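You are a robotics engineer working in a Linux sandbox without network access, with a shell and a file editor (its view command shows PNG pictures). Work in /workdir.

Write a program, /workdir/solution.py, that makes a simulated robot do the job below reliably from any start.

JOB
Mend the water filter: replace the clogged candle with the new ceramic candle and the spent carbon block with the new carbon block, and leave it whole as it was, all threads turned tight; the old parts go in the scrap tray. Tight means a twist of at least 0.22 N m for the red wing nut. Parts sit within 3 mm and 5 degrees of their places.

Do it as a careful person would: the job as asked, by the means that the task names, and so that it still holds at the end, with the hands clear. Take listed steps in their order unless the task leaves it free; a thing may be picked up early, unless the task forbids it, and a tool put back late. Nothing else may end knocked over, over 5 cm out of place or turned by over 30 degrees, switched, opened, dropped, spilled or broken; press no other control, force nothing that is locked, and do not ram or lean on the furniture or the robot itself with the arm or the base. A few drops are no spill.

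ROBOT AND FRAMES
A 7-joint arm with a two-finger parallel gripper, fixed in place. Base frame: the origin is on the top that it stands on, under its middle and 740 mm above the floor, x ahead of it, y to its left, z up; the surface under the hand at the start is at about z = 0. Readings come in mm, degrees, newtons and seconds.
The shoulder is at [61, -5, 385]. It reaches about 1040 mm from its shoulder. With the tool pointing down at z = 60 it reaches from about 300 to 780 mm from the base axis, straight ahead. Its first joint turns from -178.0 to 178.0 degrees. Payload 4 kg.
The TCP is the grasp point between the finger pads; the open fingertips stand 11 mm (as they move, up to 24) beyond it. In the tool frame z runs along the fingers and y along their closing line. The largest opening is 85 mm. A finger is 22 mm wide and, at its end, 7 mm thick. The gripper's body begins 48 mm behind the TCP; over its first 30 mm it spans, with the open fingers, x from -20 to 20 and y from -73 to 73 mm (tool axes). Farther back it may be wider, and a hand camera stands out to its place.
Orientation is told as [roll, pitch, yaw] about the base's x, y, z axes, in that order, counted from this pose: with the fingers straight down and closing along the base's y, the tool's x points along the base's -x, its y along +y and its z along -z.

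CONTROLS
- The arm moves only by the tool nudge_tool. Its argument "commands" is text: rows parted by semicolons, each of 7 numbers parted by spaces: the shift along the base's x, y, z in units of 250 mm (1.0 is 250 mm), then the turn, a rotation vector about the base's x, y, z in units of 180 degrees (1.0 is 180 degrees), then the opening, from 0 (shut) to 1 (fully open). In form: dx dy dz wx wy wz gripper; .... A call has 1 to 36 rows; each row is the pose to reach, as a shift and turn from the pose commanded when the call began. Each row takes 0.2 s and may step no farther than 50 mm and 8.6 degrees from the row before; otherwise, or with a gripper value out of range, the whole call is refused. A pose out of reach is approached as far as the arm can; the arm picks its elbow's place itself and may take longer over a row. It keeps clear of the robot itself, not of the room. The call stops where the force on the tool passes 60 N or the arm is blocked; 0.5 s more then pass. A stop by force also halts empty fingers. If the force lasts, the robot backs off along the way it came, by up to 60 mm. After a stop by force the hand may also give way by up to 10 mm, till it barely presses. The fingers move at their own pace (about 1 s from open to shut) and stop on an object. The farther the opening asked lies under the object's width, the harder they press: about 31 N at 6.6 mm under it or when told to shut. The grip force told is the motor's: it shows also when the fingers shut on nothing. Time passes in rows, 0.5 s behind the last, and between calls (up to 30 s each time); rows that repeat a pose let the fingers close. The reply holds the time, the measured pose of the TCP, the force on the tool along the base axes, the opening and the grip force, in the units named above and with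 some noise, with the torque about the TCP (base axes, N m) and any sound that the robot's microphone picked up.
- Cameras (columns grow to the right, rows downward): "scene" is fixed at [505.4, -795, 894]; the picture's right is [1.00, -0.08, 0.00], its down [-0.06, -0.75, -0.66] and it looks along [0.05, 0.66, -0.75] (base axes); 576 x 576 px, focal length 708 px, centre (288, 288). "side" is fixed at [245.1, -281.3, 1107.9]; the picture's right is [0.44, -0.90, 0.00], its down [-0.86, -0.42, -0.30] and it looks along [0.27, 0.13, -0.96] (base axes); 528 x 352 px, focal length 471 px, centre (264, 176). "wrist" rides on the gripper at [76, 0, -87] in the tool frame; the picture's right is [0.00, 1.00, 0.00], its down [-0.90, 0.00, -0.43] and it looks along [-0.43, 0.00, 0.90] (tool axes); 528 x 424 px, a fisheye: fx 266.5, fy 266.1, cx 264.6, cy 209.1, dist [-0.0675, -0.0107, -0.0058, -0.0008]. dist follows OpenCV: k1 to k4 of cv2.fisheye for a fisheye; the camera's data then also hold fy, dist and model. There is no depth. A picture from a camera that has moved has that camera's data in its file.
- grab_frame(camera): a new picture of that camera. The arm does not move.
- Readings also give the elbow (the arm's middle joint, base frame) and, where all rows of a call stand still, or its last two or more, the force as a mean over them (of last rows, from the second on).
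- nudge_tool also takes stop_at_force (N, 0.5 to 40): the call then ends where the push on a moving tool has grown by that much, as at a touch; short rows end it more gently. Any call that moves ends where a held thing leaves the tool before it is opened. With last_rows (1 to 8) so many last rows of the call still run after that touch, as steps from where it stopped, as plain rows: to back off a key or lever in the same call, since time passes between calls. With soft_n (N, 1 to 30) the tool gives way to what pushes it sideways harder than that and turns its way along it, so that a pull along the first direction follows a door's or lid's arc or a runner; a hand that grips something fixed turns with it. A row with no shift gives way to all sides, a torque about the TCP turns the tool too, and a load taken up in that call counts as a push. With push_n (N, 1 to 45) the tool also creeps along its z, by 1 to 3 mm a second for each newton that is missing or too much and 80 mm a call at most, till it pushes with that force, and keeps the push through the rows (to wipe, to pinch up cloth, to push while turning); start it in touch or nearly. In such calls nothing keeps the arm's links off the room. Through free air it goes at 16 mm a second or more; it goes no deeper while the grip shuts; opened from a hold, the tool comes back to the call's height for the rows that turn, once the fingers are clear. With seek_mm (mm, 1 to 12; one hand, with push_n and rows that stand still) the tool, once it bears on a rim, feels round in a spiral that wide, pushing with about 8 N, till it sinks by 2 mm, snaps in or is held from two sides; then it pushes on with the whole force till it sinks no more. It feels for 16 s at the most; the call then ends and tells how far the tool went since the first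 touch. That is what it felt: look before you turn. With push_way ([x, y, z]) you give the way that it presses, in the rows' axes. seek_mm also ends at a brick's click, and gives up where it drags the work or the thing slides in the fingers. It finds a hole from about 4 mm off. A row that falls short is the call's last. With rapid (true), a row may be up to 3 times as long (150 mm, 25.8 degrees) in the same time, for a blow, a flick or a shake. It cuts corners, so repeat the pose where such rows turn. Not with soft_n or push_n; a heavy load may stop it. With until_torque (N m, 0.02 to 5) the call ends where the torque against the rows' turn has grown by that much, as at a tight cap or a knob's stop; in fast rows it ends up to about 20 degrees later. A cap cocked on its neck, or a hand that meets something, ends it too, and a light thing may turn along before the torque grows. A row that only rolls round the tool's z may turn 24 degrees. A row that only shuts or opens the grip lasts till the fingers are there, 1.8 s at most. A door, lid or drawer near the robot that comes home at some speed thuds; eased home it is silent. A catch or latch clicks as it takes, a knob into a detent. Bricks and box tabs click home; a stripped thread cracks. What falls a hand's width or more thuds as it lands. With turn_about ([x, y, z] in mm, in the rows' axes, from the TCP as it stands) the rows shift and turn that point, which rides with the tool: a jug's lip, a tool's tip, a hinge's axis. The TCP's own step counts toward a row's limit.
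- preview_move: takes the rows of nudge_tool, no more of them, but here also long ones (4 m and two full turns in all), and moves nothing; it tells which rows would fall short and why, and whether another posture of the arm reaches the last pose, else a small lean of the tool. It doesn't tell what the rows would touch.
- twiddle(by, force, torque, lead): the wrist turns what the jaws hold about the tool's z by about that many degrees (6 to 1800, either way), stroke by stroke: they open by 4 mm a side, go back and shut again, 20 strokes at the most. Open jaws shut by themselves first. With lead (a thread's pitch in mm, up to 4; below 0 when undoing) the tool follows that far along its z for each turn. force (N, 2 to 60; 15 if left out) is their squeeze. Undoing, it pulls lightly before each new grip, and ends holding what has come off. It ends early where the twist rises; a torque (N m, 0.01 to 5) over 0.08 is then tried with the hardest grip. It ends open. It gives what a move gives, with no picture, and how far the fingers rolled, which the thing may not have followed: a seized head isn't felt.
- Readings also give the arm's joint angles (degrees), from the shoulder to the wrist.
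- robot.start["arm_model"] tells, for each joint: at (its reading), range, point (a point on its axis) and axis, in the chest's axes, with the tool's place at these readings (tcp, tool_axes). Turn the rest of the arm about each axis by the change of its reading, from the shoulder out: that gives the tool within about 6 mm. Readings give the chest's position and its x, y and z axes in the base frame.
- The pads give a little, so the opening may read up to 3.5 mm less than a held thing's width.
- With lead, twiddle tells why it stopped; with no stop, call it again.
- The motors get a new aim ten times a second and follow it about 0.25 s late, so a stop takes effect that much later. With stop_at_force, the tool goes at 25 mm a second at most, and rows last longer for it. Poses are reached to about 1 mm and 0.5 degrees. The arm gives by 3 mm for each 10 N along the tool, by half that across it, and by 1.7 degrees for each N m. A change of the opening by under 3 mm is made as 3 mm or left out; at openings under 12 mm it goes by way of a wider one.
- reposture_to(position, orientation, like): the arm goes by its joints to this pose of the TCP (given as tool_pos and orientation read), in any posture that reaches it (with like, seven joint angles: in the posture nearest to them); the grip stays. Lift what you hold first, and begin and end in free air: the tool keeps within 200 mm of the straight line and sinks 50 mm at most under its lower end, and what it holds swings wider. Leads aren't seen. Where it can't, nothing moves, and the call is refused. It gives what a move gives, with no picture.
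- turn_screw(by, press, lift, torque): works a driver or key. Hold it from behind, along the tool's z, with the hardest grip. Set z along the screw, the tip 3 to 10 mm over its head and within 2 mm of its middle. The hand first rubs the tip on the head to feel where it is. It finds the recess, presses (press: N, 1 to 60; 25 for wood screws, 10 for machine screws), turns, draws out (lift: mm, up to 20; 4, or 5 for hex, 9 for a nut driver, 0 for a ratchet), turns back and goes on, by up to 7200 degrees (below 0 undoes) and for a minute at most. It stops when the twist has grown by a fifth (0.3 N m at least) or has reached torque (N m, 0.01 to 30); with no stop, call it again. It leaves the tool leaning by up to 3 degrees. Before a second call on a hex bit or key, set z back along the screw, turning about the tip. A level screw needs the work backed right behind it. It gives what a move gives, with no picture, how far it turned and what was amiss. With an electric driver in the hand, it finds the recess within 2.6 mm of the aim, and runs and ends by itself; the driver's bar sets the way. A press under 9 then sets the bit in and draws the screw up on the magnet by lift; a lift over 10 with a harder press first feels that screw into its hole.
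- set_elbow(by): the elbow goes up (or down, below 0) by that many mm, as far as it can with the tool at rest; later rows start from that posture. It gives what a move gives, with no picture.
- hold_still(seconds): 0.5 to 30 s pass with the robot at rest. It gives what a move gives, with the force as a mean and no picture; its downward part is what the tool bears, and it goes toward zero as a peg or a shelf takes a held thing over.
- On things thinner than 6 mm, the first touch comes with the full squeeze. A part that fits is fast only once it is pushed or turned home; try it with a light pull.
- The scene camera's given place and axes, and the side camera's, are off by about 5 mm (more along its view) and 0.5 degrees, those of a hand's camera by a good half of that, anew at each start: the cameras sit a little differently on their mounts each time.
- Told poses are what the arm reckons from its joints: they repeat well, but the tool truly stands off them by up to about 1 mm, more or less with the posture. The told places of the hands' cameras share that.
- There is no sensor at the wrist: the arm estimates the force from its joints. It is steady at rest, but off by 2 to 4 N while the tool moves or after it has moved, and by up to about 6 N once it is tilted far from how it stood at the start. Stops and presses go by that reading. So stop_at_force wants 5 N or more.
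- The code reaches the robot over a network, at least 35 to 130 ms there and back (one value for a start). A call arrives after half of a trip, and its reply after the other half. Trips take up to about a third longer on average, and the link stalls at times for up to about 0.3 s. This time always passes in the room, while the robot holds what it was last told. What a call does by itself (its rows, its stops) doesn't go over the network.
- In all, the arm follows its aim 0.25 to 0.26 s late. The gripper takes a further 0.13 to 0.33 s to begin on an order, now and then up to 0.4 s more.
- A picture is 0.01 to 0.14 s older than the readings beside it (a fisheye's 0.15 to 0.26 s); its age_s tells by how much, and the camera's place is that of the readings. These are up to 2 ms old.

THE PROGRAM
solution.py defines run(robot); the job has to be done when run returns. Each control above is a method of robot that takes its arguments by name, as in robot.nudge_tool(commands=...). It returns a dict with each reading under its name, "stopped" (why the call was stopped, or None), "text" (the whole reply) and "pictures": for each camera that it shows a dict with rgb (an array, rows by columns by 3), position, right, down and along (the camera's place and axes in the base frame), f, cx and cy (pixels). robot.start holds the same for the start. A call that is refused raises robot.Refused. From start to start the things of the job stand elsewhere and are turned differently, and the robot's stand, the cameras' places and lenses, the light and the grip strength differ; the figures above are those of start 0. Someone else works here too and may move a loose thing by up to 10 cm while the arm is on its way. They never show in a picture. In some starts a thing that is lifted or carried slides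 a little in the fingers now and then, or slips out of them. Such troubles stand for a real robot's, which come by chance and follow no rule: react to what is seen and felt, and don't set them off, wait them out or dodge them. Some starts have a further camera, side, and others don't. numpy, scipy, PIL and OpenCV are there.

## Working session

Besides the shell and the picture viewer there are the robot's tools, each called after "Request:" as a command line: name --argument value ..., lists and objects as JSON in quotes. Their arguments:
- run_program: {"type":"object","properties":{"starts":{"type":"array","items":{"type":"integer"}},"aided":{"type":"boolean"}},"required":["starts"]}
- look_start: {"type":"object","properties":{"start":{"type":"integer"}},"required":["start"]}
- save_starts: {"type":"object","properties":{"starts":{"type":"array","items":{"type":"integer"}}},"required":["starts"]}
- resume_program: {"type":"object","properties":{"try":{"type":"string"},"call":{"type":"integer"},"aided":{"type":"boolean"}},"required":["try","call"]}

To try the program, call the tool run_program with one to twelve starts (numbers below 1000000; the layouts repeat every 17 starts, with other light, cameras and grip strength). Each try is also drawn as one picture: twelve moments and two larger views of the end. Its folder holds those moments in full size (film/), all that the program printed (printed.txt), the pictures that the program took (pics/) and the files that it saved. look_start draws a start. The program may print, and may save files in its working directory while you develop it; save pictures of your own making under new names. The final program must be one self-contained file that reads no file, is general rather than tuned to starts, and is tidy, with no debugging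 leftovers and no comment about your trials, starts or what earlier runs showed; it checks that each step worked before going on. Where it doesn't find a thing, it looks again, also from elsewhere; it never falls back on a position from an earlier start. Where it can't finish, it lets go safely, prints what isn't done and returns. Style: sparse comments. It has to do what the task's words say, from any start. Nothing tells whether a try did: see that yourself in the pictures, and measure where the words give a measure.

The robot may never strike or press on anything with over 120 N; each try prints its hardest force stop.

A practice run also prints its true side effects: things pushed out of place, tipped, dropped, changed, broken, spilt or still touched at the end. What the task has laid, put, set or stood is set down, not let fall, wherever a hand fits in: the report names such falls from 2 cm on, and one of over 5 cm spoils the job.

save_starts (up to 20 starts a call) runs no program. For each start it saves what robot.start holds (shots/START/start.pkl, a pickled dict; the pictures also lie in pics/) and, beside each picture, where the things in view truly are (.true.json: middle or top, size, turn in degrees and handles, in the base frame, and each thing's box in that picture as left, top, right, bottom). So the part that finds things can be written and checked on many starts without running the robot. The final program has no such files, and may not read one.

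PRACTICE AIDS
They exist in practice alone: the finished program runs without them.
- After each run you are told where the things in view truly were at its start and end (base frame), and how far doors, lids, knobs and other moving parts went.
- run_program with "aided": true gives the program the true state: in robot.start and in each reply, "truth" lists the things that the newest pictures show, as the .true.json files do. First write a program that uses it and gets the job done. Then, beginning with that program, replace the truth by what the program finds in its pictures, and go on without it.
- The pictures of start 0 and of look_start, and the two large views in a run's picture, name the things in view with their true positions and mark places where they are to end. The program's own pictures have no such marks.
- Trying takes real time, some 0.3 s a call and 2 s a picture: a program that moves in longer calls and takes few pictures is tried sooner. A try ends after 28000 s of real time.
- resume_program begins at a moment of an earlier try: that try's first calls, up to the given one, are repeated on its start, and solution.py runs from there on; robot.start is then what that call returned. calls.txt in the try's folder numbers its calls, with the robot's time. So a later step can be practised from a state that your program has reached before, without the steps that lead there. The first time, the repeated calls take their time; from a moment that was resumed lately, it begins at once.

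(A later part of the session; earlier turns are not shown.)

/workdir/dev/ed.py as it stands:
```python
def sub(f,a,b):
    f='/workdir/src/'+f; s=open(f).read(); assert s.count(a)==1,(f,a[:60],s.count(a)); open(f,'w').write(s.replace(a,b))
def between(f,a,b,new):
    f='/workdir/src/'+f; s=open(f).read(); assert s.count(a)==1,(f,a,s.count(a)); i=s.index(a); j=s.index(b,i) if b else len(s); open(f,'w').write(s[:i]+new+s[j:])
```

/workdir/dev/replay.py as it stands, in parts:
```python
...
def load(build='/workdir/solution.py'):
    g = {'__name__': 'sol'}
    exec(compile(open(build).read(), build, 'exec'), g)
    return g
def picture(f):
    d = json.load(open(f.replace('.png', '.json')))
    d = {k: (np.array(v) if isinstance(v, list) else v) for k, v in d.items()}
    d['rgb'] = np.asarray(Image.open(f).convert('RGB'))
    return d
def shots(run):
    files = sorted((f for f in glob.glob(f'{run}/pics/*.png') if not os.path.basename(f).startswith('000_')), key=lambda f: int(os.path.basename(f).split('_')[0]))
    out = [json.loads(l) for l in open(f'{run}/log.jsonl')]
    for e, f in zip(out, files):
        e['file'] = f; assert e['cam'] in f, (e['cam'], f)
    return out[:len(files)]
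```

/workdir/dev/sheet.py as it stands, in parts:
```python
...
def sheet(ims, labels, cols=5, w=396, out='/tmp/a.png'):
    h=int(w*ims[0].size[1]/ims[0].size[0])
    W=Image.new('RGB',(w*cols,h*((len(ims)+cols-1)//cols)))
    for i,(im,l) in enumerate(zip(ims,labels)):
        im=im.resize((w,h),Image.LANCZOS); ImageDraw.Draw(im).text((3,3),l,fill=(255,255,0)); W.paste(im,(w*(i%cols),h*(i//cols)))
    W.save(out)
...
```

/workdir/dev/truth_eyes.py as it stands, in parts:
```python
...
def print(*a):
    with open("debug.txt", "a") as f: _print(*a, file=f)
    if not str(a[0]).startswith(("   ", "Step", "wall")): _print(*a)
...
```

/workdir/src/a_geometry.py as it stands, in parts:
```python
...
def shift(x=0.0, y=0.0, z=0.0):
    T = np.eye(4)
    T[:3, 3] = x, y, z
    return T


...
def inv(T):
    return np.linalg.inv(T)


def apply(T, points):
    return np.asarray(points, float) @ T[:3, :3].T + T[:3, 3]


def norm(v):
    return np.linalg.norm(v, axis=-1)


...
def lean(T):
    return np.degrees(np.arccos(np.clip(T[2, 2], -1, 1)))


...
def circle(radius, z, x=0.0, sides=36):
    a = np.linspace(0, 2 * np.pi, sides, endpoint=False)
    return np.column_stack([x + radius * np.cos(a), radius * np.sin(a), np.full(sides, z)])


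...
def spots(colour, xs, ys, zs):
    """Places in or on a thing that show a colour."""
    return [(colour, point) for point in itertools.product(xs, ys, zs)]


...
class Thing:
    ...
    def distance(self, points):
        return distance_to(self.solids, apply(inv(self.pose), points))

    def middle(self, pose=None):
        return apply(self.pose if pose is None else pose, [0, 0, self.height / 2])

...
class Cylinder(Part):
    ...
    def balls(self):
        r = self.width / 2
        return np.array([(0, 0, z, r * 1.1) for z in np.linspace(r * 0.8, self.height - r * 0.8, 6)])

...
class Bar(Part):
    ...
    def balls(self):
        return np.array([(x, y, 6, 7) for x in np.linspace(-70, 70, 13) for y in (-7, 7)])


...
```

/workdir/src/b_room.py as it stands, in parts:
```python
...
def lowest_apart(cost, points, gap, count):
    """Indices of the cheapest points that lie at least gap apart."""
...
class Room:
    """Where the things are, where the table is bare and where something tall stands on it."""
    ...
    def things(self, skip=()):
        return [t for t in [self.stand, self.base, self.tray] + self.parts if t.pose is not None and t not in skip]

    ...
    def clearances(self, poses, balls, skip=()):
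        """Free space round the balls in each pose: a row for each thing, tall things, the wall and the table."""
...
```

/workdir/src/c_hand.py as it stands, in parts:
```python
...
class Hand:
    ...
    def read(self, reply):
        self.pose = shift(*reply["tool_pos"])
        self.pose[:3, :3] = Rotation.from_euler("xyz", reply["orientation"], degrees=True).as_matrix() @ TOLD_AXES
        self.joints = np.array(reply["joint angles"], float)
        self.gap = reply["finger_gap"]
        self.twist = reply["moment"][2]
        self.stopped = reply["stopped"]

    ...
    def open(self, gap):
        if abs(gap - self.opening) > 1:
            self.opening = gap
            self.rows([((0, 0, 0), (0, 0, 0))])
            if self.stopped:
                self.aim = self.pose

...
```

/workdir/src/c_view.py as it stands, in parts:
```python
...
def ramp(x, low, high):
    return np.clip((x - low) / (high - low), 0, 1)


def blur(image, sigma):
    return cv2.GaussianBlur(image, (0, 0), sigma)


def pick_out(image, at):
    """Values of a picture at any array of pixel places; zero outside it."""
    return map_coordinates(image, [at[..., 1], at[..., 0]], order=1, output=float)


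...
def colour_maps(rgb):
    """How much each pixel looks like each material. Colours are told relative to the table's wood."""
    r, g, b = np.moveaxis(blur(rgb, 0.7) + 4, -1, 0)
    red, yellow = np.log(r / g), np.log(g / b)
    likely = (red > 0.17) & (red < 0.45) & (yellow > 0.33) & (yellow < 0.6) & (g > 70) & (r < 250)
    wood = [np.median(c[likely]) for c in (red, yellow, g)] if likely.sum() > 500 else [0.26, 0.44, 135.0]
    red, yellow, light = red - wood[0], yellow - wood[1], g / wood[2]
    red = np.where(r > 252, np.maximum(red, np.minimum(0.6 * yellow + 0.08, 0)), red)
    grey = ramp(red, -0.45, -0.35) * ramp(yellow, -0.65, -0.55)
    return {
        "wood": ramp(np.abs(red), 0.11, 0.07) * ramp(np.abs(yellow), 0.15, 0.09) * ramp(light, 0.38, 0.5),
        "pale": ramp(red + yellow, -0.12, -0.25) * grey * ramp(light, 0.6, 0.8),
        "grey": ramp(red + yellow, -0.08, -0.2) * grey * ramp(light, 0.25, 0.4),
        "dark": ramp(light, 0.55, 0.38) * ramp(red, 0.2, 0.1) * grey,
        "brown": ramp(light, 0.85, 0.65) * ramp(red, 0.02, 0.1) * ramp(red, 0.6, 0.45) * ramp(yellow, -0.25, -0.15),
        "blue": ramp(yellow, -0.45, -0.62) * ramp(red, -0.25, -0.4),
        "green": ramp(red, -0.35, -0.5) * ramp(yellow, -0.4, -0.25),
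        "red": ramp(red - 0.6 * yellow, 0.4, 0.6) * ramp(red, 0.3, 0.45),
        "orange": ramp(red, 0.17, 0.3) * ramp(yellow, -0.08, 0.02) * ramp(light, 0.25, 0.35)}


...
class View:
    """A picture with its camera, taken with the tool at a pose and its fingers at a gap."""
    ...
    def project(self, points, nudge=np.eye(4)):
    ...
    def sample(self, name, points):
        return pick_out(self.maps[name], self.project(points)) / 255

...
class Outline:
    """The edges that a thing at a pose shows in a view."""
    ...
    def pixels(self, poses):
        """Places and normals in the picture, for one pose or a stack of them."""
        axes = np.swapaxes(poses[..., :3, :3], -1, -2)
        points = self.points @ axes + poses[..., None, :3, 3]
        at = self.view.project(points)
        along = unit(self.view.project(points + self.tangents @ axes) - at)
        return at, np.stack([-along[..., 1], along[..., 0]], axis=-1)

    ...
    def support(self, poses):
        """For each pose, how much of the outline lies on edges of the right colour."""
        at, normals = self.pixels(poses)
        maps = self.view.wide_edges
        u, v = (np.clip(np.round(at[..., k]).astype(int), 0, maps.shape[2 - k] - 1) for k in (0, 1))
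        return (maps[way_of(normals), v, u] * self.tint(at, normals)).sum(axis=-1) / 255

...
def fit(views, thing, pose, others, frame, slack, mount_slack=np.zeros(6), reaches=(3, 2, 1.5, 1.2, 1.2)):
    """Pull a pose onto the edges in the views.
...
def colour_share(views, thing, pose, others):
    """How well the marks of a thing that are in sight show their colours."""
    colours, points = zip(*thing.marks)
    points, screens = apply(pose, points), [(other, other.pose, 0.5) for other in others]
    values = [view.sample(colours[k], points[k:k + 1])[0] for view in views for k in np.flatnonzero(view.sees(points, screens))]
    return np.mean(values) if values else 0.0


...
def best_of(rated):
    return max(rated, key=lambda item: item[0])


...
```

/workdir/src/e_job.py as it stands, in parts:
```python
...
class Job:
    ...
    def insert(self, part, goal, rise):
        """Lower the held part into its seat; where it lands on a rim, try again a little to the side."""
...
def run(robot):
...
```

```bash
cd /workdir && cat > dev/odd.py <<'E'
"""The odd landings of a fault run."""
import sys; sys.path.insert(0,'/workdir/dev')
from replay import *
from sheet import sheet
exec(''.join(open('/workdir/src/'+f).read() for f in ('a_geometry.py','b_room.py','c_view.py','c_hand.py','d_plan.py','d_eyes.py','e_job.py')))
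NAMES = {"wing nut": "red wing nut", "clamp bar": "clamp bar", "candle's bell": "filter bell", "carbon block's bell": "filter bell",
         "clogged candle": "clogged candle", "spent carbon block": "spent carbon block", "new candle": "new ceramic candle", "new carbon block": "new carbon block"}
def view_of(e):
    return View(picture(e['file']),np.array(e['pose']),e['gap'],np.array(e['mount']) if e['cam']=='wrist' else np.eye(4))
def cases(pattern='runs/027_*'):
    out=[]
    for r in sorted(glob.glob('/workdir/'+pattern)):
        S=shots(r); i=0
        while i<len(S):
            if S[i]['tag'].startswith('round '):
                name=S[i]['tag'][6:]; j=i
                while j<len(S) and S[j]['tag'] in ('round '+name,'odd '+name): j+=1
                rnd=[k for k in range(i,j) if S[k]['tag'][0]=='r']; odd=[k for k in range(i,j) if S[k]['tag'][0]=='o']
                if odd:
                    c=np.array(S[odd[0]]['room'][name]); out.append(dict(run=r,S=S,name=name,round=rnd,odd=odd,pose=c))
                i=j
            else: i+=1
    for c in out:
        part={p.name:p for p in Room().parts}[c['name']]; m=part.middle(c['pose'])
        ts=[t for k in c['odd'] for t in c['S'][k]['truth'] if t['name']==NAMES[c['name']]]
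        c['truth']=min(ts,key=lambda t:norm(m-t['centre'])) if ts else None
    return out
if __name__=='__main__':
    for n,c in enumerate(cases()):
        t=c['truth']; B=np.array(c['S'][c['odd'][0]]['room']['filter base']); T=np.array(c['S'][c['odd'][0]]['room']['scrap tray'])
        print(n,c['run'][-3:],c['name'],len(c['round']),len(c['odd']),t and (t['centre'],t['tilt'],t['yaw'],t['foot_top_z']),t and ('base',apply(inv(B),t['centre'])[:2].round().tolist(),'tray',apply(inv(T),t['centre'])[:2].round().tolist()))
E
python3 dev/odd.py; python3 - <<'E'
import json
for l in open('/workdir/runs/027_start123/log.jsonl'):
    e=json.loads(l)
    if e['tag'].startswith('odd'):
        for t in e['truth']: print(t)
        break
E
```

```text
0 123 new carbon block 2 3 ([378.0, 61.0, 20.0], 90, -38.0, [0.0, 40.0]) ('base', [-282.0, 5.0], 'tray', [575.0, -44.0])
1 123 candle's bell 2 3 ([236.0, -215.0, 30.0], 90, -112.0, [-9.0, 70.0]) ('base', [-85.0, -235.0], 'tray', [483.0, 252.0])
2 123 carbon block's bell 2 3 ([449.0, -449.0, 30.0], 90, -54.0, [-11.0, 72.0]) ('base', [214.0, -132.0], 'tray', [167.0, 270.0])
3 125 clogged candle 2 3 ([492.0, -83.0, 35.0], 111, 12.0, [-4.0, 74.0]) ('base', [51.0, 82.0], 'tray', [243.0, -18.0])
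4 126 new candle 2 3 ([395.0, -151.0, 20.0], 90, -19.0, [-8.0, 49.0]) ('base', [77.0, 157.0], 'tray', [314.0, -3.0])
5 126 clamp bar 2 3 ([495.0, -280.0, 6.0], 180, -159.0, [0.0, 12.0]) ('base', [208.0, 61.0], 'tray', [153.0, 18.0])
6 126 candle's bell 2 3 ([541.0, -485.0, 46.0], 109, -30.0, [-13.0, 105.0]) ('base', [309.0, -123.0], 'tray', [-25.0, 131.0])
7 126 carbon block's bell 2 3 ([421.0, -329.0, 48.0], 112, 129.0, [-10.0, 106.0]) ('base', [151.0, -7.0], 'tray', [171.0, 105.0])
8 126 spent carbon block 2 3 ([424.0, -459.0, 20.0], 90, -126.0, [-6.0, 46.0]) ('base', [190.0, -131.0], 'tray', [74.0, 202.0])
9 127 candle's bell 2 3 ([547.0, -105.0, 30.0], 90, 106.0, [-12.0, 72.0]) ('base', [-64.0, 189.0], 'tray', [-337.0, 143.0])
10 127 new candle 2 3 ([390.0, -260.0, 57.0], 100, -41.0, [18.0, 95.0]) ('base', [-14.0, -26.0], 'tray', [-340.0, -78.0])
11 128 wing nut 2 3 ([559.0, -148.0, 39.0], 0, -61.0, [30.0, 48.0]) ('base', [-12.0, -35.0], 'tray', [300.0, -19.0])
12 128 candle's bell 2 3 ([485.0, -159.0, 48.0], 112, -46.0, [-4.0, 100.0]) ('base', [-59.0, -93.0], 'tray', [345.0, 42.0])
13 128 carbon block's bell 2 3 ([525.0, -387.0, 30.0], 90, -6.0, [-9.0, 69.0]) ('base', [125.0, -233.0], 'tray', [154.0, 174.0])
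14 128 clogged candle 2 3 ([807.0, -411.0, 25.0], 91, -25.0, [-5.0, 55.0]) ('base', [348.0, -59.0], 'tray', [-61.0, -10.0])
15 128 spent carbon block 2 3 ([711.0, -249.0, 44.0], 61, 17.0, [-8.0, 96.0]) ('base', [168.0, -6.0], 'tray', [122.0, -56.0])
16 129 new carbon block 2 3 ([807.0, -65.0, 20.0], 90, -165.0, [-6.0, 46.0]) ('base', [148.0, -144.0], 'tray', [-365.0, -249.0])
17 129 candle's bell 2 3 ([498.0, -268.0, 29.0], 90, -86.0, [-12.0, 71.0]) ('base', [3.0, 196.0], 'tray', [-293.0, 113.0])
18 129 clogged candle 2 3 ([554.0, -292.0, 21.0], 91, 6.0, [-9.0, 51.0]) ('base', [-31.0, 146.0], 'tray', [-349.0, 90.0])
19 129 new candle 2 3 ([587.0, -253.0, 30.0], 92, 12.0, [0.0, 60.0]) ('base', [2.0, 106.0], 'tray', [-345.0, 39.0])
20 129 carbon block's bell 2 3 ([459.0, -264.0, 30.0], 90, -83.0, [-12.0, 72.0]) ('base', [14.0, 234.0], 'tray', [-262.0, 139.0])
21 130 candle's bell 2 3 ([375.0, 9.0, 29.0], 90, -153.0, [-10.0, 69.0]) ('base', [-251.0, 20.0], 'tray', [541.0, -52.0])
22 130 carbon block's bell 2 3 ([582.0, -373.0, 30.0], 90, 149.0, [-8.0, 68.0]) ('base', [184.0, 3.0], 'tray', [125.0, 73.0])
23 130 spent carbon block 2 3 ([508.0, -421.0, 20.0], 90, -16.0, [-8.0, 49.0]) ('base', [187.0, -85.0], 'tray', [152.0, 159.0])
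24 130 new carbon block 2 3 ([625.0, -87.0, 20.0], 90, 76.0, [0.0, 40.0]) ('base', [-41.0, 186.0], 'tray', [300.0, -163.0])
25 131 wing nut 2 3 ([333.0, -216.0, 7.0], 124, -34.0, [-6.0, 19.0]) ('base', [-44.0, -107.0], 'tray', [362.0, 89.0])
26 131 carbon block's bell 2 3 ([554.0, -122.0, 43.0], 105, 6.0, [-14.0, 101.0]) ('base', [61.0, 109.0], 'tray', [273.0, -134.0])
27 131 clogged candle 2 3 ([478.0, -189.0, 192.0], 0, -41.0, [137.0, 247.0]) ('base', [48.0, 8.0], 'tray', [279.0, -33.0])
28 131 spent carbon block 2 3 ([571.0, -288.0, 37.0], 69, -78.0, [-6.0, 81.0]) ('base', [183.0, -5.0], 'tray', [143.0, -29.0])
29 132 wing nut 2 3 ([543.0, -39.0, 7.0], 124, -15.0, [-6.0, 19.0]) ('base', [91.0, 101.0], 'tray', [289.0, -184.0])
30 132 carbon block's bell 2 3 ([1019.0, -71.0, 30.0], 90, -172.0, [-13.0, 72.0]) ('base', [544.0, 250.0], 'tray', [-67.0, -501.0])
31 132 clogged candle 2 3 ([477.0, -299.0, 20.0], 90, -56.0, [-8.0, 49.0]) ('base', [127.0, -165.0], 'tray', [150.0, 46.0])
32 132 new candle 2 3 ([393.0, -168.0, 42.0], 64, 152.0, [-1.0, 86.0]) ('base', [0.0, -75.0], 'tray', [302.0, 14.0])
33 132 spent carbon block 2 3 ([574.0, -192.0, 20.0], 90, -115.0, [-6.0, 46.0]) ('base', [177.0, -29.0], 'tray', [158.0, -99.0])
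34 132 candle's bell 2 3 ([329.0, -243.0, 30.0], 90, -139.0, [-2.0, 62.0]) ('base', [-31.0, -169.0], 'tray', [294.0, 112.0])
35 133 wing nut 2 3 ([648.0, -183.0, 7.0], 124, -154.0, [-6.0, 19.0]) ('base', [148.0, 169.0], 'tray', [162.0, -108.0])
36 133 clogged candle 2 3 ([518.0, -195.0, 51.0], 50, -46.0, [-4.0, 105.0]) ('base', [72.0, 62.0], 'tray', [246.0, -8.0])
37 133 new candle 2 3 ([182.0, -233.0, 20.0], 90, 11.0, [0.0, 40.0]) ('base', [-117.0, -218.0], 'tray', [458.0, 255.0])
38 133 new carbon block 2 3 ([420.0, 108.0, 20.0], 90, -120.0, [-8.0, 49.0]) ('base', [-221.0, 185.0], 'tray', [528.0, -156.0])
39 133 carbon block's bell 2 3 ([429.0, -418.0, 30.0], 90, -10.0, [-10.0, 70.0]) ('base', [180.0, -159.0], 'tray', [153.0, 213.0])
40 134 wing nut 2 3 ([287.0, -197.0, 8.0], 95, -54.0, [-7.0, 22.0]) ('base', [-109.0, 155.0], 'tray', [-453.0, 66.0])
41 134 clamp bar 2 3 ([81.0, -390.0, 36.0], 180, -69.0, [30.0, 42.0]) ('base', [87.0, -47.0], 'tray', [-260.0, -140.0])
42 134 candle's bell 2 3 ([280.0, -291.0, 30.0], 90, -91.0, [-4.0, 64.0]) ('base', [-15.0, 150.0], 'tray', [-359.0, 59.0])
43 134 carbon block's bell 2 3 ([100.0, -509.0, 30.0], 90, -69.0, [-9.0, 69.0]) ('base', [206.0, -26.0], 'tray', [-141.0, -121.0])
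44 134 spent carbon block 2 3 ([284.0, -458.0, 21.0], 90, 176.0, [-8.0, 49.0]) ('base', [152.0, 157.0], 'tray', [-192.0, 63.0])
{'name': 'filter base', 'centre': [494.0, -206.0, 94.0], 'size': [299.0, 123.0, 187.0], 'yaw': -67.0, 'tilt': 0, 'foot_top_z': [0.0, 187.0]}
{'name': 'new ceramic candle', 'centre': [463.0, -147.0, 85.0], 'size': [42.0, 40.0, 110.0], 'yaw': -4.0, 'tilt': 0, 'foot_top_z': [30.0, 140.0]}
{'name': 'filter bell', 'centre': [320.0, -259.0, 68.0], 'size': [60.0, 58.0, 135.0], 'yaw': -90.0, 'tilt': 0, 'foot_top_z': [0.0, 135.0]}
{'name': 'new carbon block', 'centre': [378.0, 61.0, 20.0], 'size': [42.0, 40.0, 107.0], 'yaw': -38.0, 'tilt': 90, 'foot_top_z': [0.0, 40.0]}
{'name': 'filter bell', 'centre': [525.0, -424.0, 68.0], 'size': [60.0, 58.0, 135.0], 'yaw': -94.0, 'tilt': 0, 'foot_top_z': [0.0, 135.0]}
{'name': 'clamp bar', 'centre': [591.0, -38.0, 6.0], 'size': [152.0, 26.0, 12.0], 'yaw': -85.0, 'tilt': 0, 'foot_top_z': [0.0, 12.0]}
{'name': 'red wing nut', 'centre': [639.0, -99.0, 9.0], 'size': [41.0, 17.0, 18.0], 'yaw': -30.0, 'tilt': 0, 'foot_top_z': [0.0, 18.0]}
{'name': 'clogged candle', 'centre': [726.0, -342.0, 59.0], 'size': [42.0, 40.0, 110.0], 'yaw': -75.0, 'tilt': 0, 'foot_top_z': [4.0, 114.0]}
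{'name': 'spent carbon block', 'centre': [748.0, -404.0, 58.0], 'size': [42.0, 40.0, 107.0], 'yaw': 60.0, 'tilt': 0, 'foot_top_z': [4.0, 111.0]}
{'name': 'twin scrap', 'top': [757.0, -375.0, 4.0], 'size': [194.0, 144.0], 'yaw': -45.0}
{'name': 'leaflet', 'centre': [638.0, 295.0, 133.0], 'size': [420.0, 193.0, 265.0], 'yaw': -48.0, 'tilt': 0, 'foot_top_z': [0.0, 265.0]}
```

```bash
cd /workdir && cat > dev/odd_show.py <<'E'
exec(open('/workdir/dev/odd.py').read().split("if __name__")[0])
C=cases()
def crop(c,k,size=260):
    e=c['S'][k]; v=view_of(e); p=np.array(c['truth']['centre']); at=v.project(p[None])[0]; h=(95 if 'nut' not in c['name'] else 40)*v.lens['f']/norm(p-v.position)
    return Image.fromarray(v.lens['rgb']).crop([int(x) for x in (at[0]-h,at[1]-h,at[0]+h,at[1]+h)]).resize((size,size),Image.BICUBIC)
ims,labs=[],[]
for n in map(int,sys.argv[1:]):
    c=C[n]
    for k in c['round'][:1]+c['odd']: ims.append(crop(c,k)); labs.append('%d %s'%(n,c['name']))
sheet(ims,labs,8,240)
E
python3 dev/odd_show.py 1 2 6 7 9 12 13 17 20 21 22 26
```

```text
(no output)
```

View /tmp/a.png

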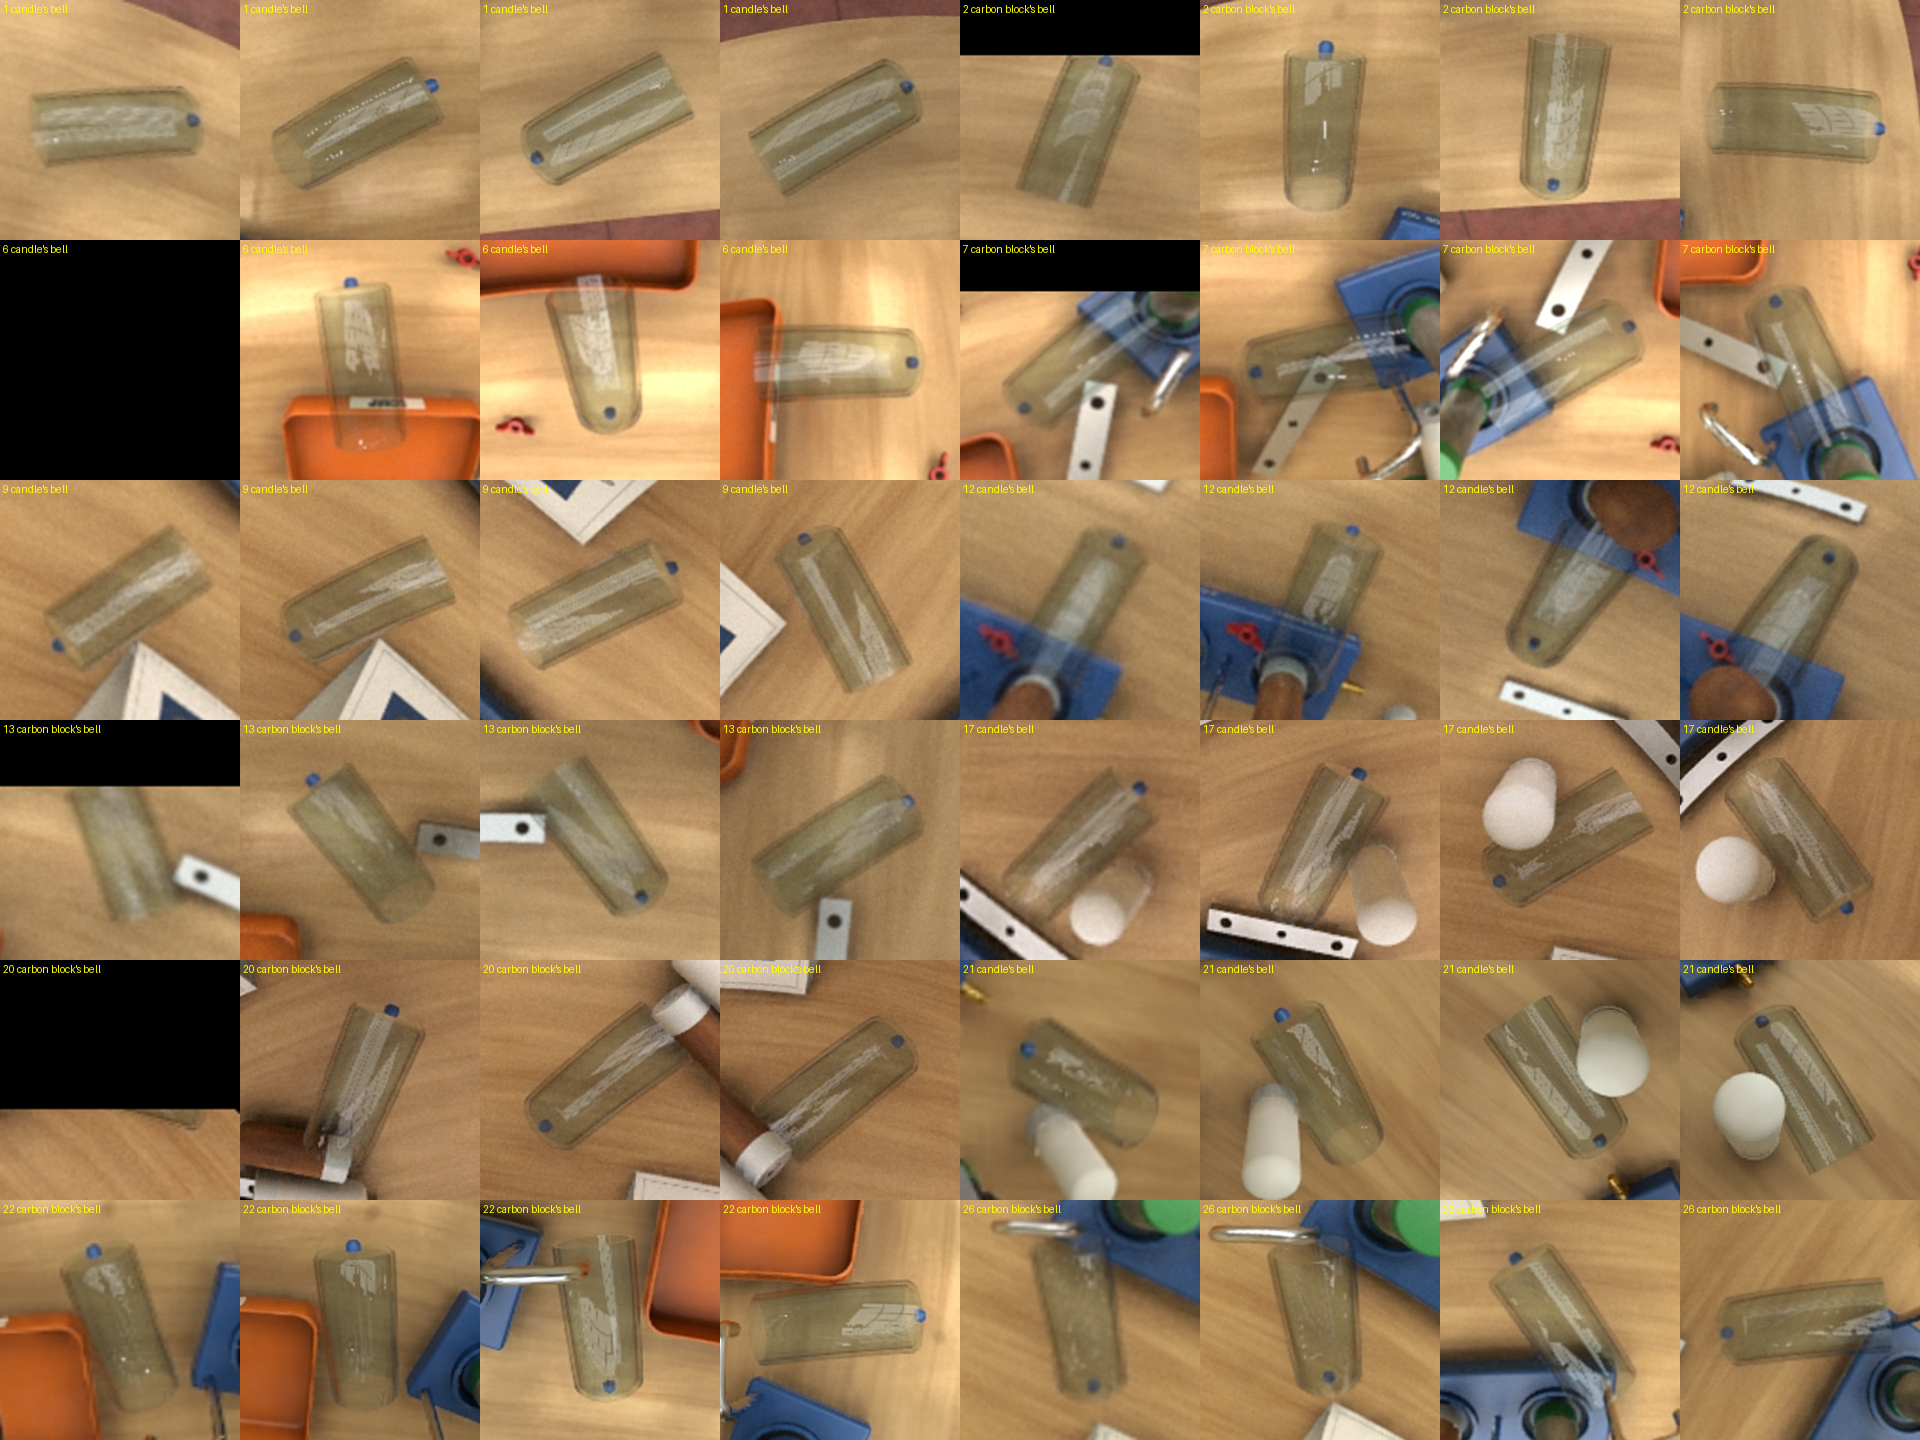

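```bash
cd /workdir && python3 dev/odd_show.py 3 10 15 19 27 28 32 36 5 41 11 25 29 40
```

```text
(no output)
```

View /tmp/a.png

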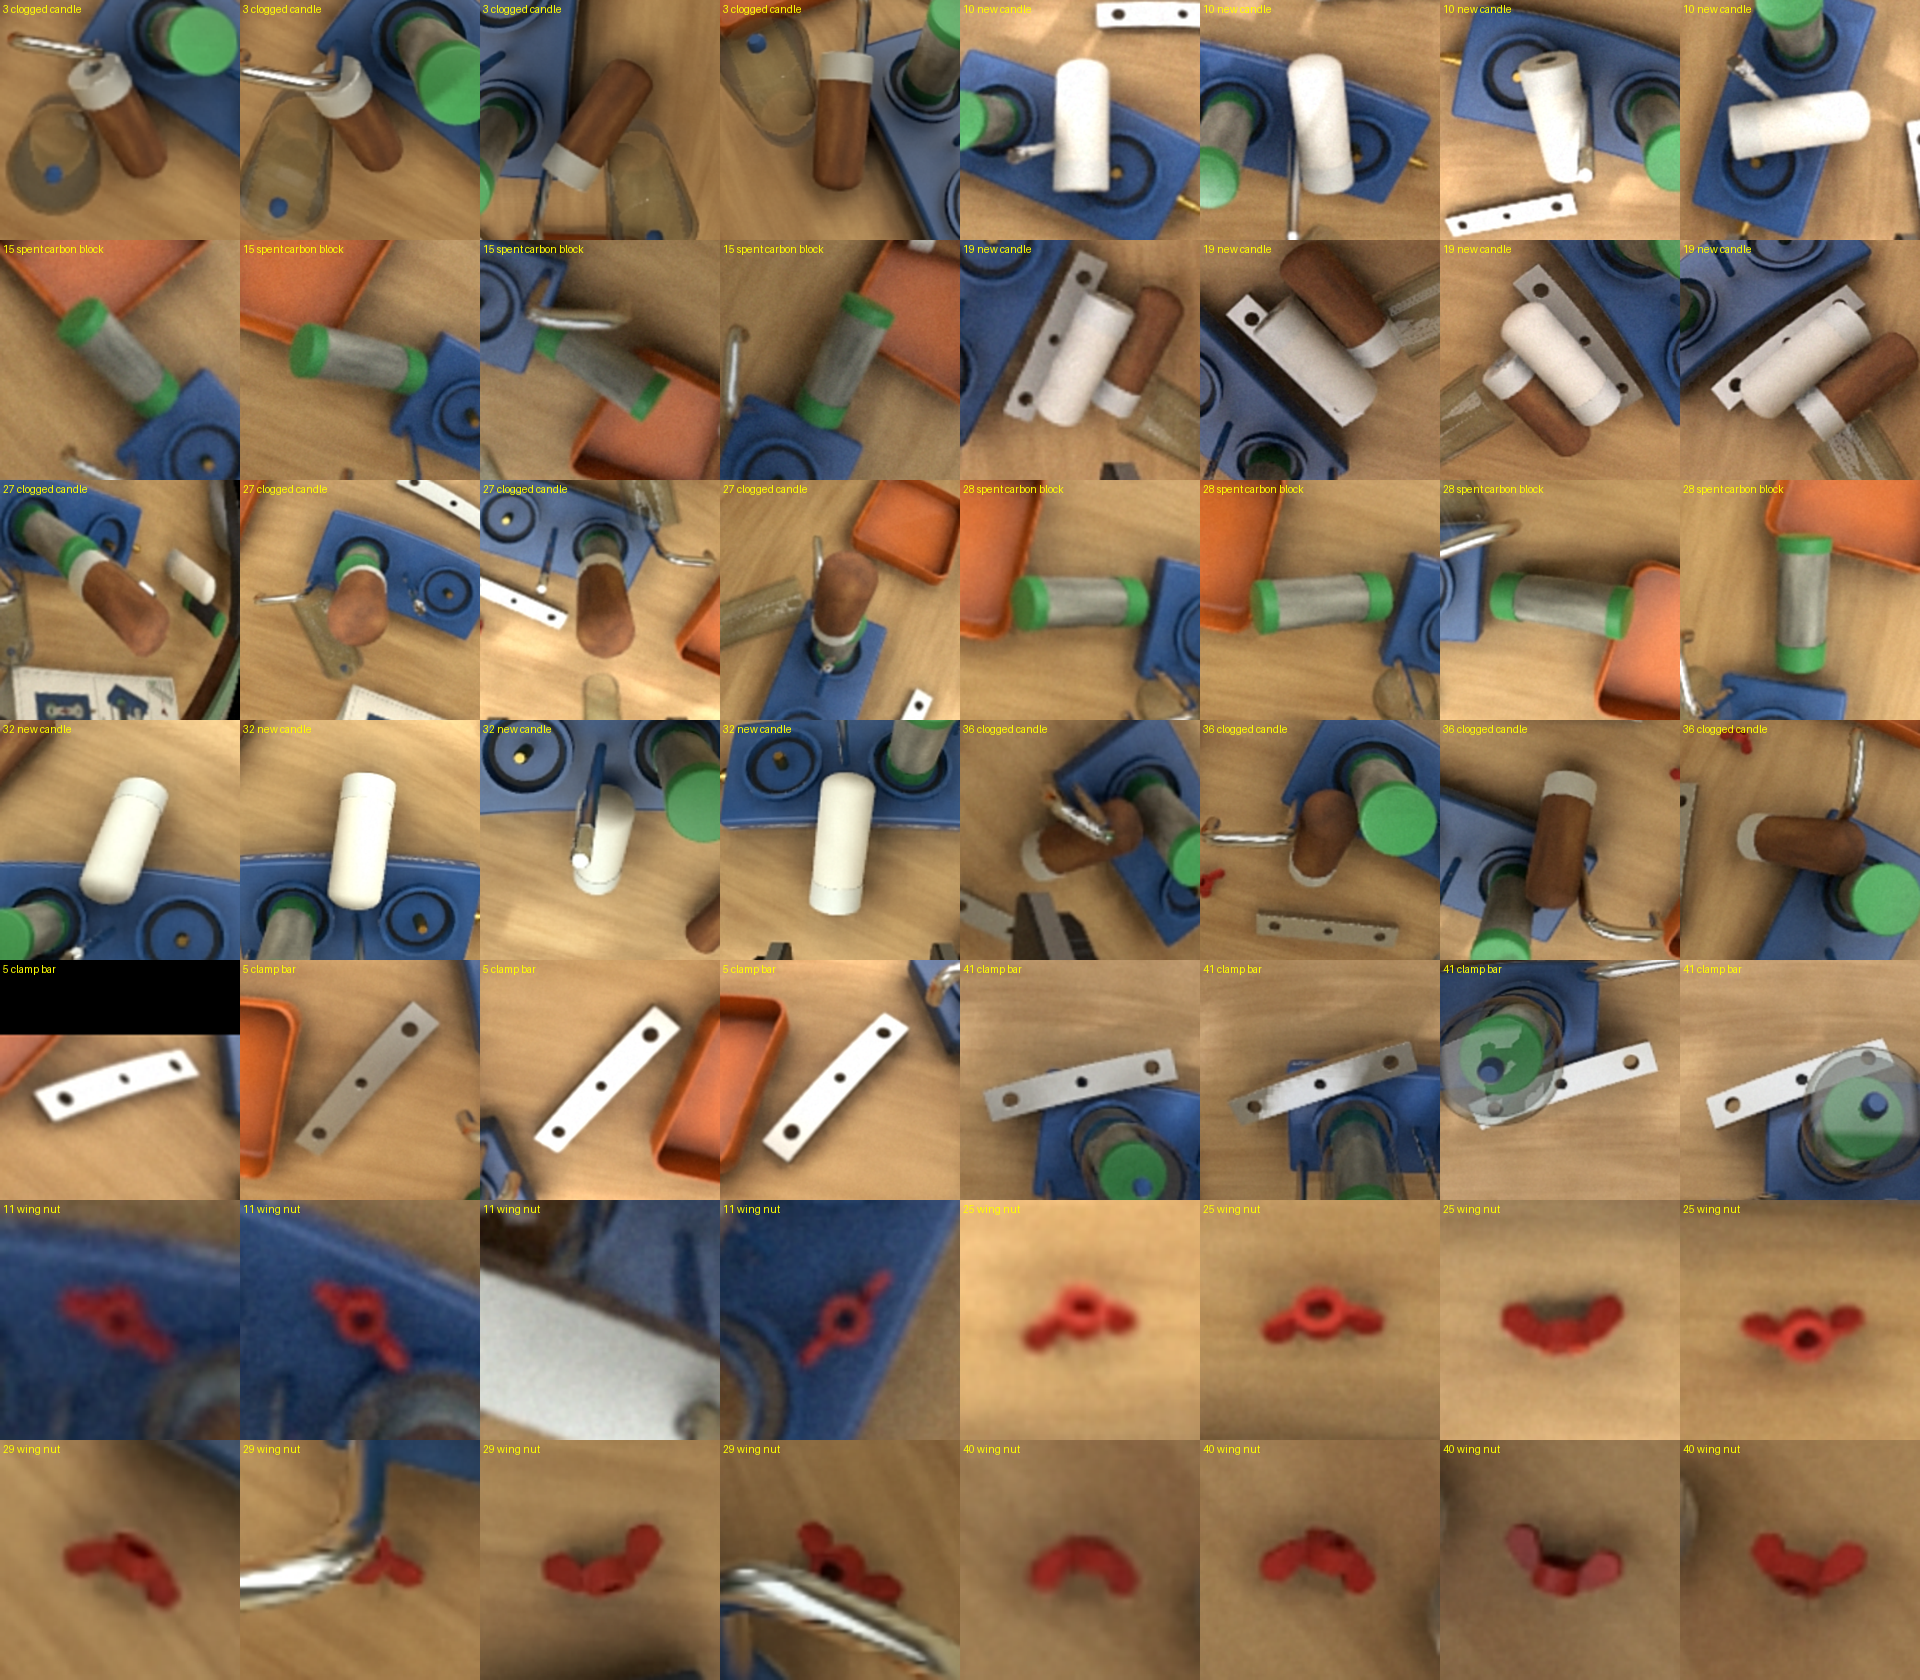

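```bash
cd /workdir && cat > dev/glass.py <<'E'
exec(open('/workdir/dev/odd.py').read().split("if __name__")[0])
C=cases(); rng=np.random.default_rng(0)
for n,c in enumerate(C):
    if 'bell' not in c['name']: continue
    out=[]
    for k in c['odd']:
        e=c['S'][k]; v=view_of(e); rgb=np.asarray(v.lens['rgb'],np.float32)
        r, g, b = np.moveaxis(blur(rgb, 1.0) + 4, -1, 0)
        red, yellow = np.log(r / g), np.log(g / b)
        likely = (red > 0.17) & (red < 0.45) & (yellow > 0.33) & (yellow < 0.6) & (g > 70) & (r < 250)
        w=[np.median(x[likely]) for x in (red,yellow,g)]
        at=v.project(np.array(c['truth']['centre'])+rng.uniform(-16,16,(300,3)))
        q=lambda im:np.percentile(pick_out(im,at),[15,50,85]).round(2).tolist()
        out.append((q(red-w[0]),q(yellow-w[1]),q(g/w[2])[1], np.percentile((red-w[0])[likely],[2,98]).round(2).tolist()))
    print(n,*out[:2])
E
python3 dev/glass.py
```

```text
1 ([-0.16, -0.14, -0.08], [-0.23, -0.17, -0.0], 0.98, [-0.03, 0.06]) ([-0.16, -0.14, -0.1], [-0.19, -0.15, -0.05], 1.02, [-0.02, 0.06])
2 ([-0.11, -0.1, -0.09], [-0.09, -0.04, -0.02], 0.82, [-0.03, 0.06]) ([-0.17, -0.15, -0.13], [-0.23, -0.18, -0.12], 1.02, [-0.02, 0.04])
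6 ([-0.15, -0.11, -0.08], [-0.21, -0.14, -0.02], 0.88, [-0.06, 0.07]) ([-0.19, -0.17, -0.13], [-0.26, -0.21, -0.1], 1.2, [-0.06, 0.1])
7 ([-0.26, -0.2, -0.12], [-0.3, -0.23, -0.07], 0.8, [-0.07, 0.07]) ([-0.19, -0.15, -0.13], [-0.22, -0.14, -0.07], 0.97, [-0.06, 0.12])
9 ([-0.17, -0.11, -0.09], [-0.23, -0.07, -0.03], 0.85, [-0.08, 0.05]) ([-0.17, -0.15, -0.09], [-0.22, -0.16, -0.04], 1.02, [-0.05, 0.06])
12 ([-0.18, -0.17, -0.14], [-0.28, -0.23, -0.1], 0.89, [-0.04, 0.08]) ([-0.19, -0.17, -0.13], [-0.27, -0.23, -0.13], 1.07, [-0.03, 0.08])
13 ([-0.15, -0.12, -0.1], [-0.19, -0.08, -0.05], 0.99, [-0.03, 0.06]) ([-0.15, -0.14, -0.12], [-0.18, -0.15, -0.08], 1.05, [-0.03, 0.05])
17 ([-0.17, -0.15, -0.12], [-0.23, -0.21, -0.11], 0.95, [-0.05, 0.05]) ([-0.12, -0.1, -0.08], [-0.11, -0.04, -0.02], 0.8, [-0.08, 0.06])
20 ([-0.18, -0.16, -0.13], [-0.22, -0.2, -0.14], 1.02, [-0.04, 0.06]) ([-0.16, -0.11, -0.08], [-0.22, -0.09, -0.03], 0.89, [-0.09, 0.06])
21 ([-0.13, -0.11, -0.08], [-0.17, -0.08, -0.02], 0.87, [-0.04, 0.05]) ([-0.17, -0.13, -0.08], [-0.22, -0.16, -0.06], 0.97, [-0.04, 0.06])
22 ([-0.1, -0.1, -0.09], [-0.09, -0.06, -0.04], 0.8, [-0.05, 0.07]) ([-0.16, -0.15, -0.1], [-0.2, -0.18, -0.06], 0.95, [-0.03, 0.11])
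26 ([-0.11, -0.1, -0.09], [-0.12, -0.08, -0.05], 0.83, [-0.05, 0.05]) ([-0.17, -0.11, -0.1], [-0.22, -0.09, -0.04], 0.9, [-0.04, 0.07])
30 ([-0.17, -0.13, -0.07], [-0.23, -0.19, -0.05], 0.87, [-0.03, 0.06]) ([-0.16, -0.13, -0.07], [-0.22, -0.17, -0.04], 0.87, [-0.04, 0.06])
34 ([-0.19, -0.16, -0.11], [-0.26, -0.19, -0.06], 1.08, [-0.04, 0.12]) ([-0.15, -0.13, -0.11], [-0.14, -0.07, -0.03], 0.97, [-0.03, 0.19])
39 ([-0.14, -0.12, -0.09], [-0.2, -0.06, -0.03], 0.94, [-0.05, 0.07]) ([-0.15, -0.14, -0.13], [-0.18, -0.17, -0.13], 0.95, [-0.03, 0.06])
42 ([-0.11, -0.1, -0.1], [-0.03, -0.02, -0.01], 0.93, [-0.04, 0.05]) ([-0.19, -0.18, -0.13], [-0.28, -0.22, -0.1], 1.11, [-0.04, 0.05])
43 ([-0.1, -0.09, -0.07], [-0.04, 0.0, 0.02], 0.8, [-0.04, 0.06]) ([-0.17, -0.16, -0.14], [-0.23, -0.18, -0.1], 1.09, [-0.04, 0.07])
```

```bash
cd /workdir && cp -r src src_v4 && python3 - <<'E'
exec(open('dev/ed.py').read())
sub('c_view.py','''        "dark": ramp(light''','''        "glass": ramp(red, -0.05, -0.09) * ramp(red, -0.27, -0.2) * ramp(yellow, -0.35, -0.27) * ramp(light, 0.5, 0.7),
        "dark": ramp(light''')
E
cat > dev/t_free.py <<'E'
exec(open('/workdir/dev/odd.py').read().split("if __name__")[0])
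exec(open('/workdir/dev/free.py').read())
def overlay(view,thing,pose,centre,size=240):
    im=Image.fromarray(np.asarray(view.lens['rgb'])); o=Outline(view,thing,pose,[]); pts=o.pixels(pose)[0] if len(o.points) else np.zeros((0,2))
    at=view.project(centre[None])[0]; h=(95 if not isinstance(thing,Nut) else 40)*view.lens['f']/norm(centre-view.position)
    box=[int(x) for x in (at[0]-h,at[1]-h,at[0]+h,at[1]+h)]; k=size/(box[2]-box[0]); a=np.array(im.crop(box).resize((size,size),Image.BICUBIC))
    for u,v in (pts-box[:2]+0.5)*k-0.5: cv2.circle(a,(int(round(u)),int(round(v))),1,(0,255,255),-1)
    return Image.fromarray(a)
FOUNDP='/workdir/dev/odd_poses.pkl'
known=pickle.load(open(FOUNDP,'rb')) if os.path.exists(FOUNDP) else {}
def room_for(C,n):
    c=C[n]; room=Room(); names={t.name:t for t in [room.base,room.tray]+room.parts}
    for k,v in c['S'][c['odd'][0]]['room'].items():
        if k in names: names[k].pose=np.array(v)
    for m in range(n):
        if C[m]['run']==c['run']:
            p=names[C[m]['name']]
            if np.abs(p.pose-C[m]['pose']).max()<1: p.pose=known.get(m,shift(z=-500))
    return room,names[c['name']]
if __name__=='__main__':
    C=cases(); ims,labs=[],[]; good=0; idx=[int(a) for a in sys.argv[1:]] or range(len(C))
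    for n in idx:
        c=C[n]; t=c['truth']; room,part=room_for(C,n); V=[view_of(c['S'][k]) for k in c['odd']]; centre=np.array(t['centre'])
        t0=time.time(); rating,T=search_near(V,room,part,centre+np.random.default_rng(n).normal(size=3)*(20,20,0))
        err=norm(part.middle(T)-centre); tilt=lean(T); terr=min(abs(tilt-t['tilt']),abs(180-tilt-t['tilt']) if part is room.bar else 99)
        ok=err<3.5 and terr<7
        if ok: known[n]=T; good+=1
        print(n,part.name,'%s rating %.2f err %.1f tilt %.0f/%d  %.1fs'%('ok ' if ok else 'BAD',rating,err,tilt,t['tilt'],time.time()-t0),flush=True)
        if not ok or len(idx)<9:
            for v in V: ims.append(overlay(v,part,T,centre)); labs.append(str(n))
    print(good,'of',len(idx)); pickle.dump(known,open(FOUNDP,'wb'))
    if ims: sheet(ims,labs,6,240)
E
cat > dev/free.py <<'E'
def ring_spots(colour, r, zs):
    return spots(colour, (-r, r), (-r, r), zs)
DENSE = {
 Candle: ring_spots("pale", 11, (5, 30, 55, 80, 102)),
 CloggedCandle: ring_spots("brown", 11, (35, 57, 80, 100)) + ring_spots("pale", 11, [10]),
 Block: ring_spots("green", 11, (10, 102)) + ring_spots("dark", 11, (40, 60, 80)),
 SpentBlock: ring_spots("green", 11, (10, 102)) + ring_spots("grey", 11, (40, 60, 80)),
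 Bell: spots("blue", (-1, 1), (-1, 1), [130]) + ring_spots("glass", 16, (10, 45, 80, 110)),
 Bar: spots("grey", (-72, -42, -20, 20, 42, 72), (-9, 9), (3, 9)),
 Nut: spots("red", (-16, 16), [0], (10, 15)) + spots("red", (-10, 10), [0], (5,))+ spots("red", [0], (-6, 6), (2, 7))}

def poses_from(turns, places):
    poses = np.tile(np.eye(4), (len(places), 1, 1))
    poses[:, :3, :3], poses[:, :3, 3] = turns.as_matrix(), places
    return poses

def colour_scores(views, marks, poses):
    total = 0
    for colour, point in marks:
        points = poses[:, :3, :3] @ point + poses[:, :3, 3]
        total = total + sum(view.sample(colour, points) for view in views)
    return total / (len(views) * len(marks))

def jolt(rng, thing, poses, spread):
    size = norm(thing.edges["point"] - (0, 0, thing.height / 2)).max()
    moves = rng.normal(size=(2, len(poses), 3)) * spread
    middle = shift(z=thing.height / 2)
    return poses @ middle @ poses_from(Rotation.from_rotvec(moves[0] / size), moves[1]) @ inv(middle)

def tumbled_poses(views, room, thing, near, count=14):
    rng, marks, others = np.random.default_rng(0), DENSE[type(thing)], room.things([thing])
    points = rng.uniform((-110, -110, 0), (110, 110, 250), (200000, 3)) + near * (1, 1, 0)
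    poses = []
    free = np.min([other.distance(points) for other in others], axis=0) > 0
    weights = {colour: free * np.prod([view.sample(colour, points) + 0.01 for view in views], axis=0) for colour in {c for c, _ in marks}}
    for colour, point in marks:
        n = 30000 // len(marks)
        seeds = points[rng.choice(len(points), n, p=weights[colour] / weights[colour].sum())]
        poses.append(poses_from(Rotation.random(n, rng), seeds) @ shift(*-np.array(point)))
    poses = np.concatenate(poses)
    def score(poses):
        clear = room.clearances(poses, thing.balls(), [thing])
        clear = np.delete(clear, [-3, -2], axis=0).min(axis=0)
        return colour_scores(views, marks, poses) - 0.01 * np.maximum(np.abs(clear + 4) - 6, 0)
    scores = colour_scores(views, marks, poses)
    poses = poses[np.argsort(-scores)[:3000]]
    scores = score(poses)
    size = norm(thing.edges["point"] - (0, 0, thing.height / 2)).max()
    for spread in np.geomspace(0.15, 0.03, 10) * size:
        trials = jolt(rng, thing, poses, spread)
        new = score(trials)
        poses, scores = np.where((new > scores)[:, None, None], trials, poses), np.maximum(new, scores)
    ends = np.concatenate([poses[:, :3, 3], poses[:, :3, 3] + poses[:, :3, 2] * thing.height], axis=1)
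    return poses[lowest_apart(-scores, ends, 0.3 * size, count)]

def align_free(views, thing, pose, others):
    rng = np.random.default_rng(0)
    outlines = [Outline(view, thing, pose, others) for view in views]
    for spread in (4, 2.5, 1.5):
        trials = jolt(rng, thing, np.tile(pose, (300, 1, 1)), spread * np.linspace(0, 1, 300)[:, None] ** 0.3)
        pose = trials[np.argmax(sum(outline.support(trials) for outline in outlines))]
    pose, _, share = fit(views, thing, pose, others, pose @ shift(z=thing.height / 2), [4, 4, 4, 8, 8, 8 * (not thing.is_round)])
    return share, pose

def search_near(views, room, thing, near):
    others = room.things([thing])
    out = []
    for T in tumbled_poses(views, room, thing, near):
        share, pose = align_free(views, thing, T, others)
        out.append((share * ramp(colour_share(views, thing, pose, others), 0, 0.2), pose))
    if os.environ.get("V"): print([("%.2f" % r, thing.middle(T).round().tolist(), round(lean(T))) for r, T in out])
    return best_of(out)
E
timeout 570 python3 dev/t_free.py 0 1 3 5 6 10 15 25
```

```text
0 new carbon block ok  rating 0.57 err 0.7 tilt 90/90  2.9s
1 candle's bell ok  rating 0.52 err 0.5 tilt 90/90  2.5s
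3 clogged candle ok  rating 0.60 err 0.6 tilt 110/111  2.2s
5 clamp bar BAD rating 0.57 err 3.9 tilt 141/180  3.5s
6 candle's bell ok  rating 0.58 err 1.6 tilt 109/109  2.5s
10 new candle ok  rating 0.66 err 1.2 tilt 100/100  2.2s
15 spent carbon block ok  rating 0.60 err 1.0 tilt 61/61  3.0s
25 wing nut ok  rating 0.49 err 1.6 tilt 123/124  1.9s
7 of 8
```

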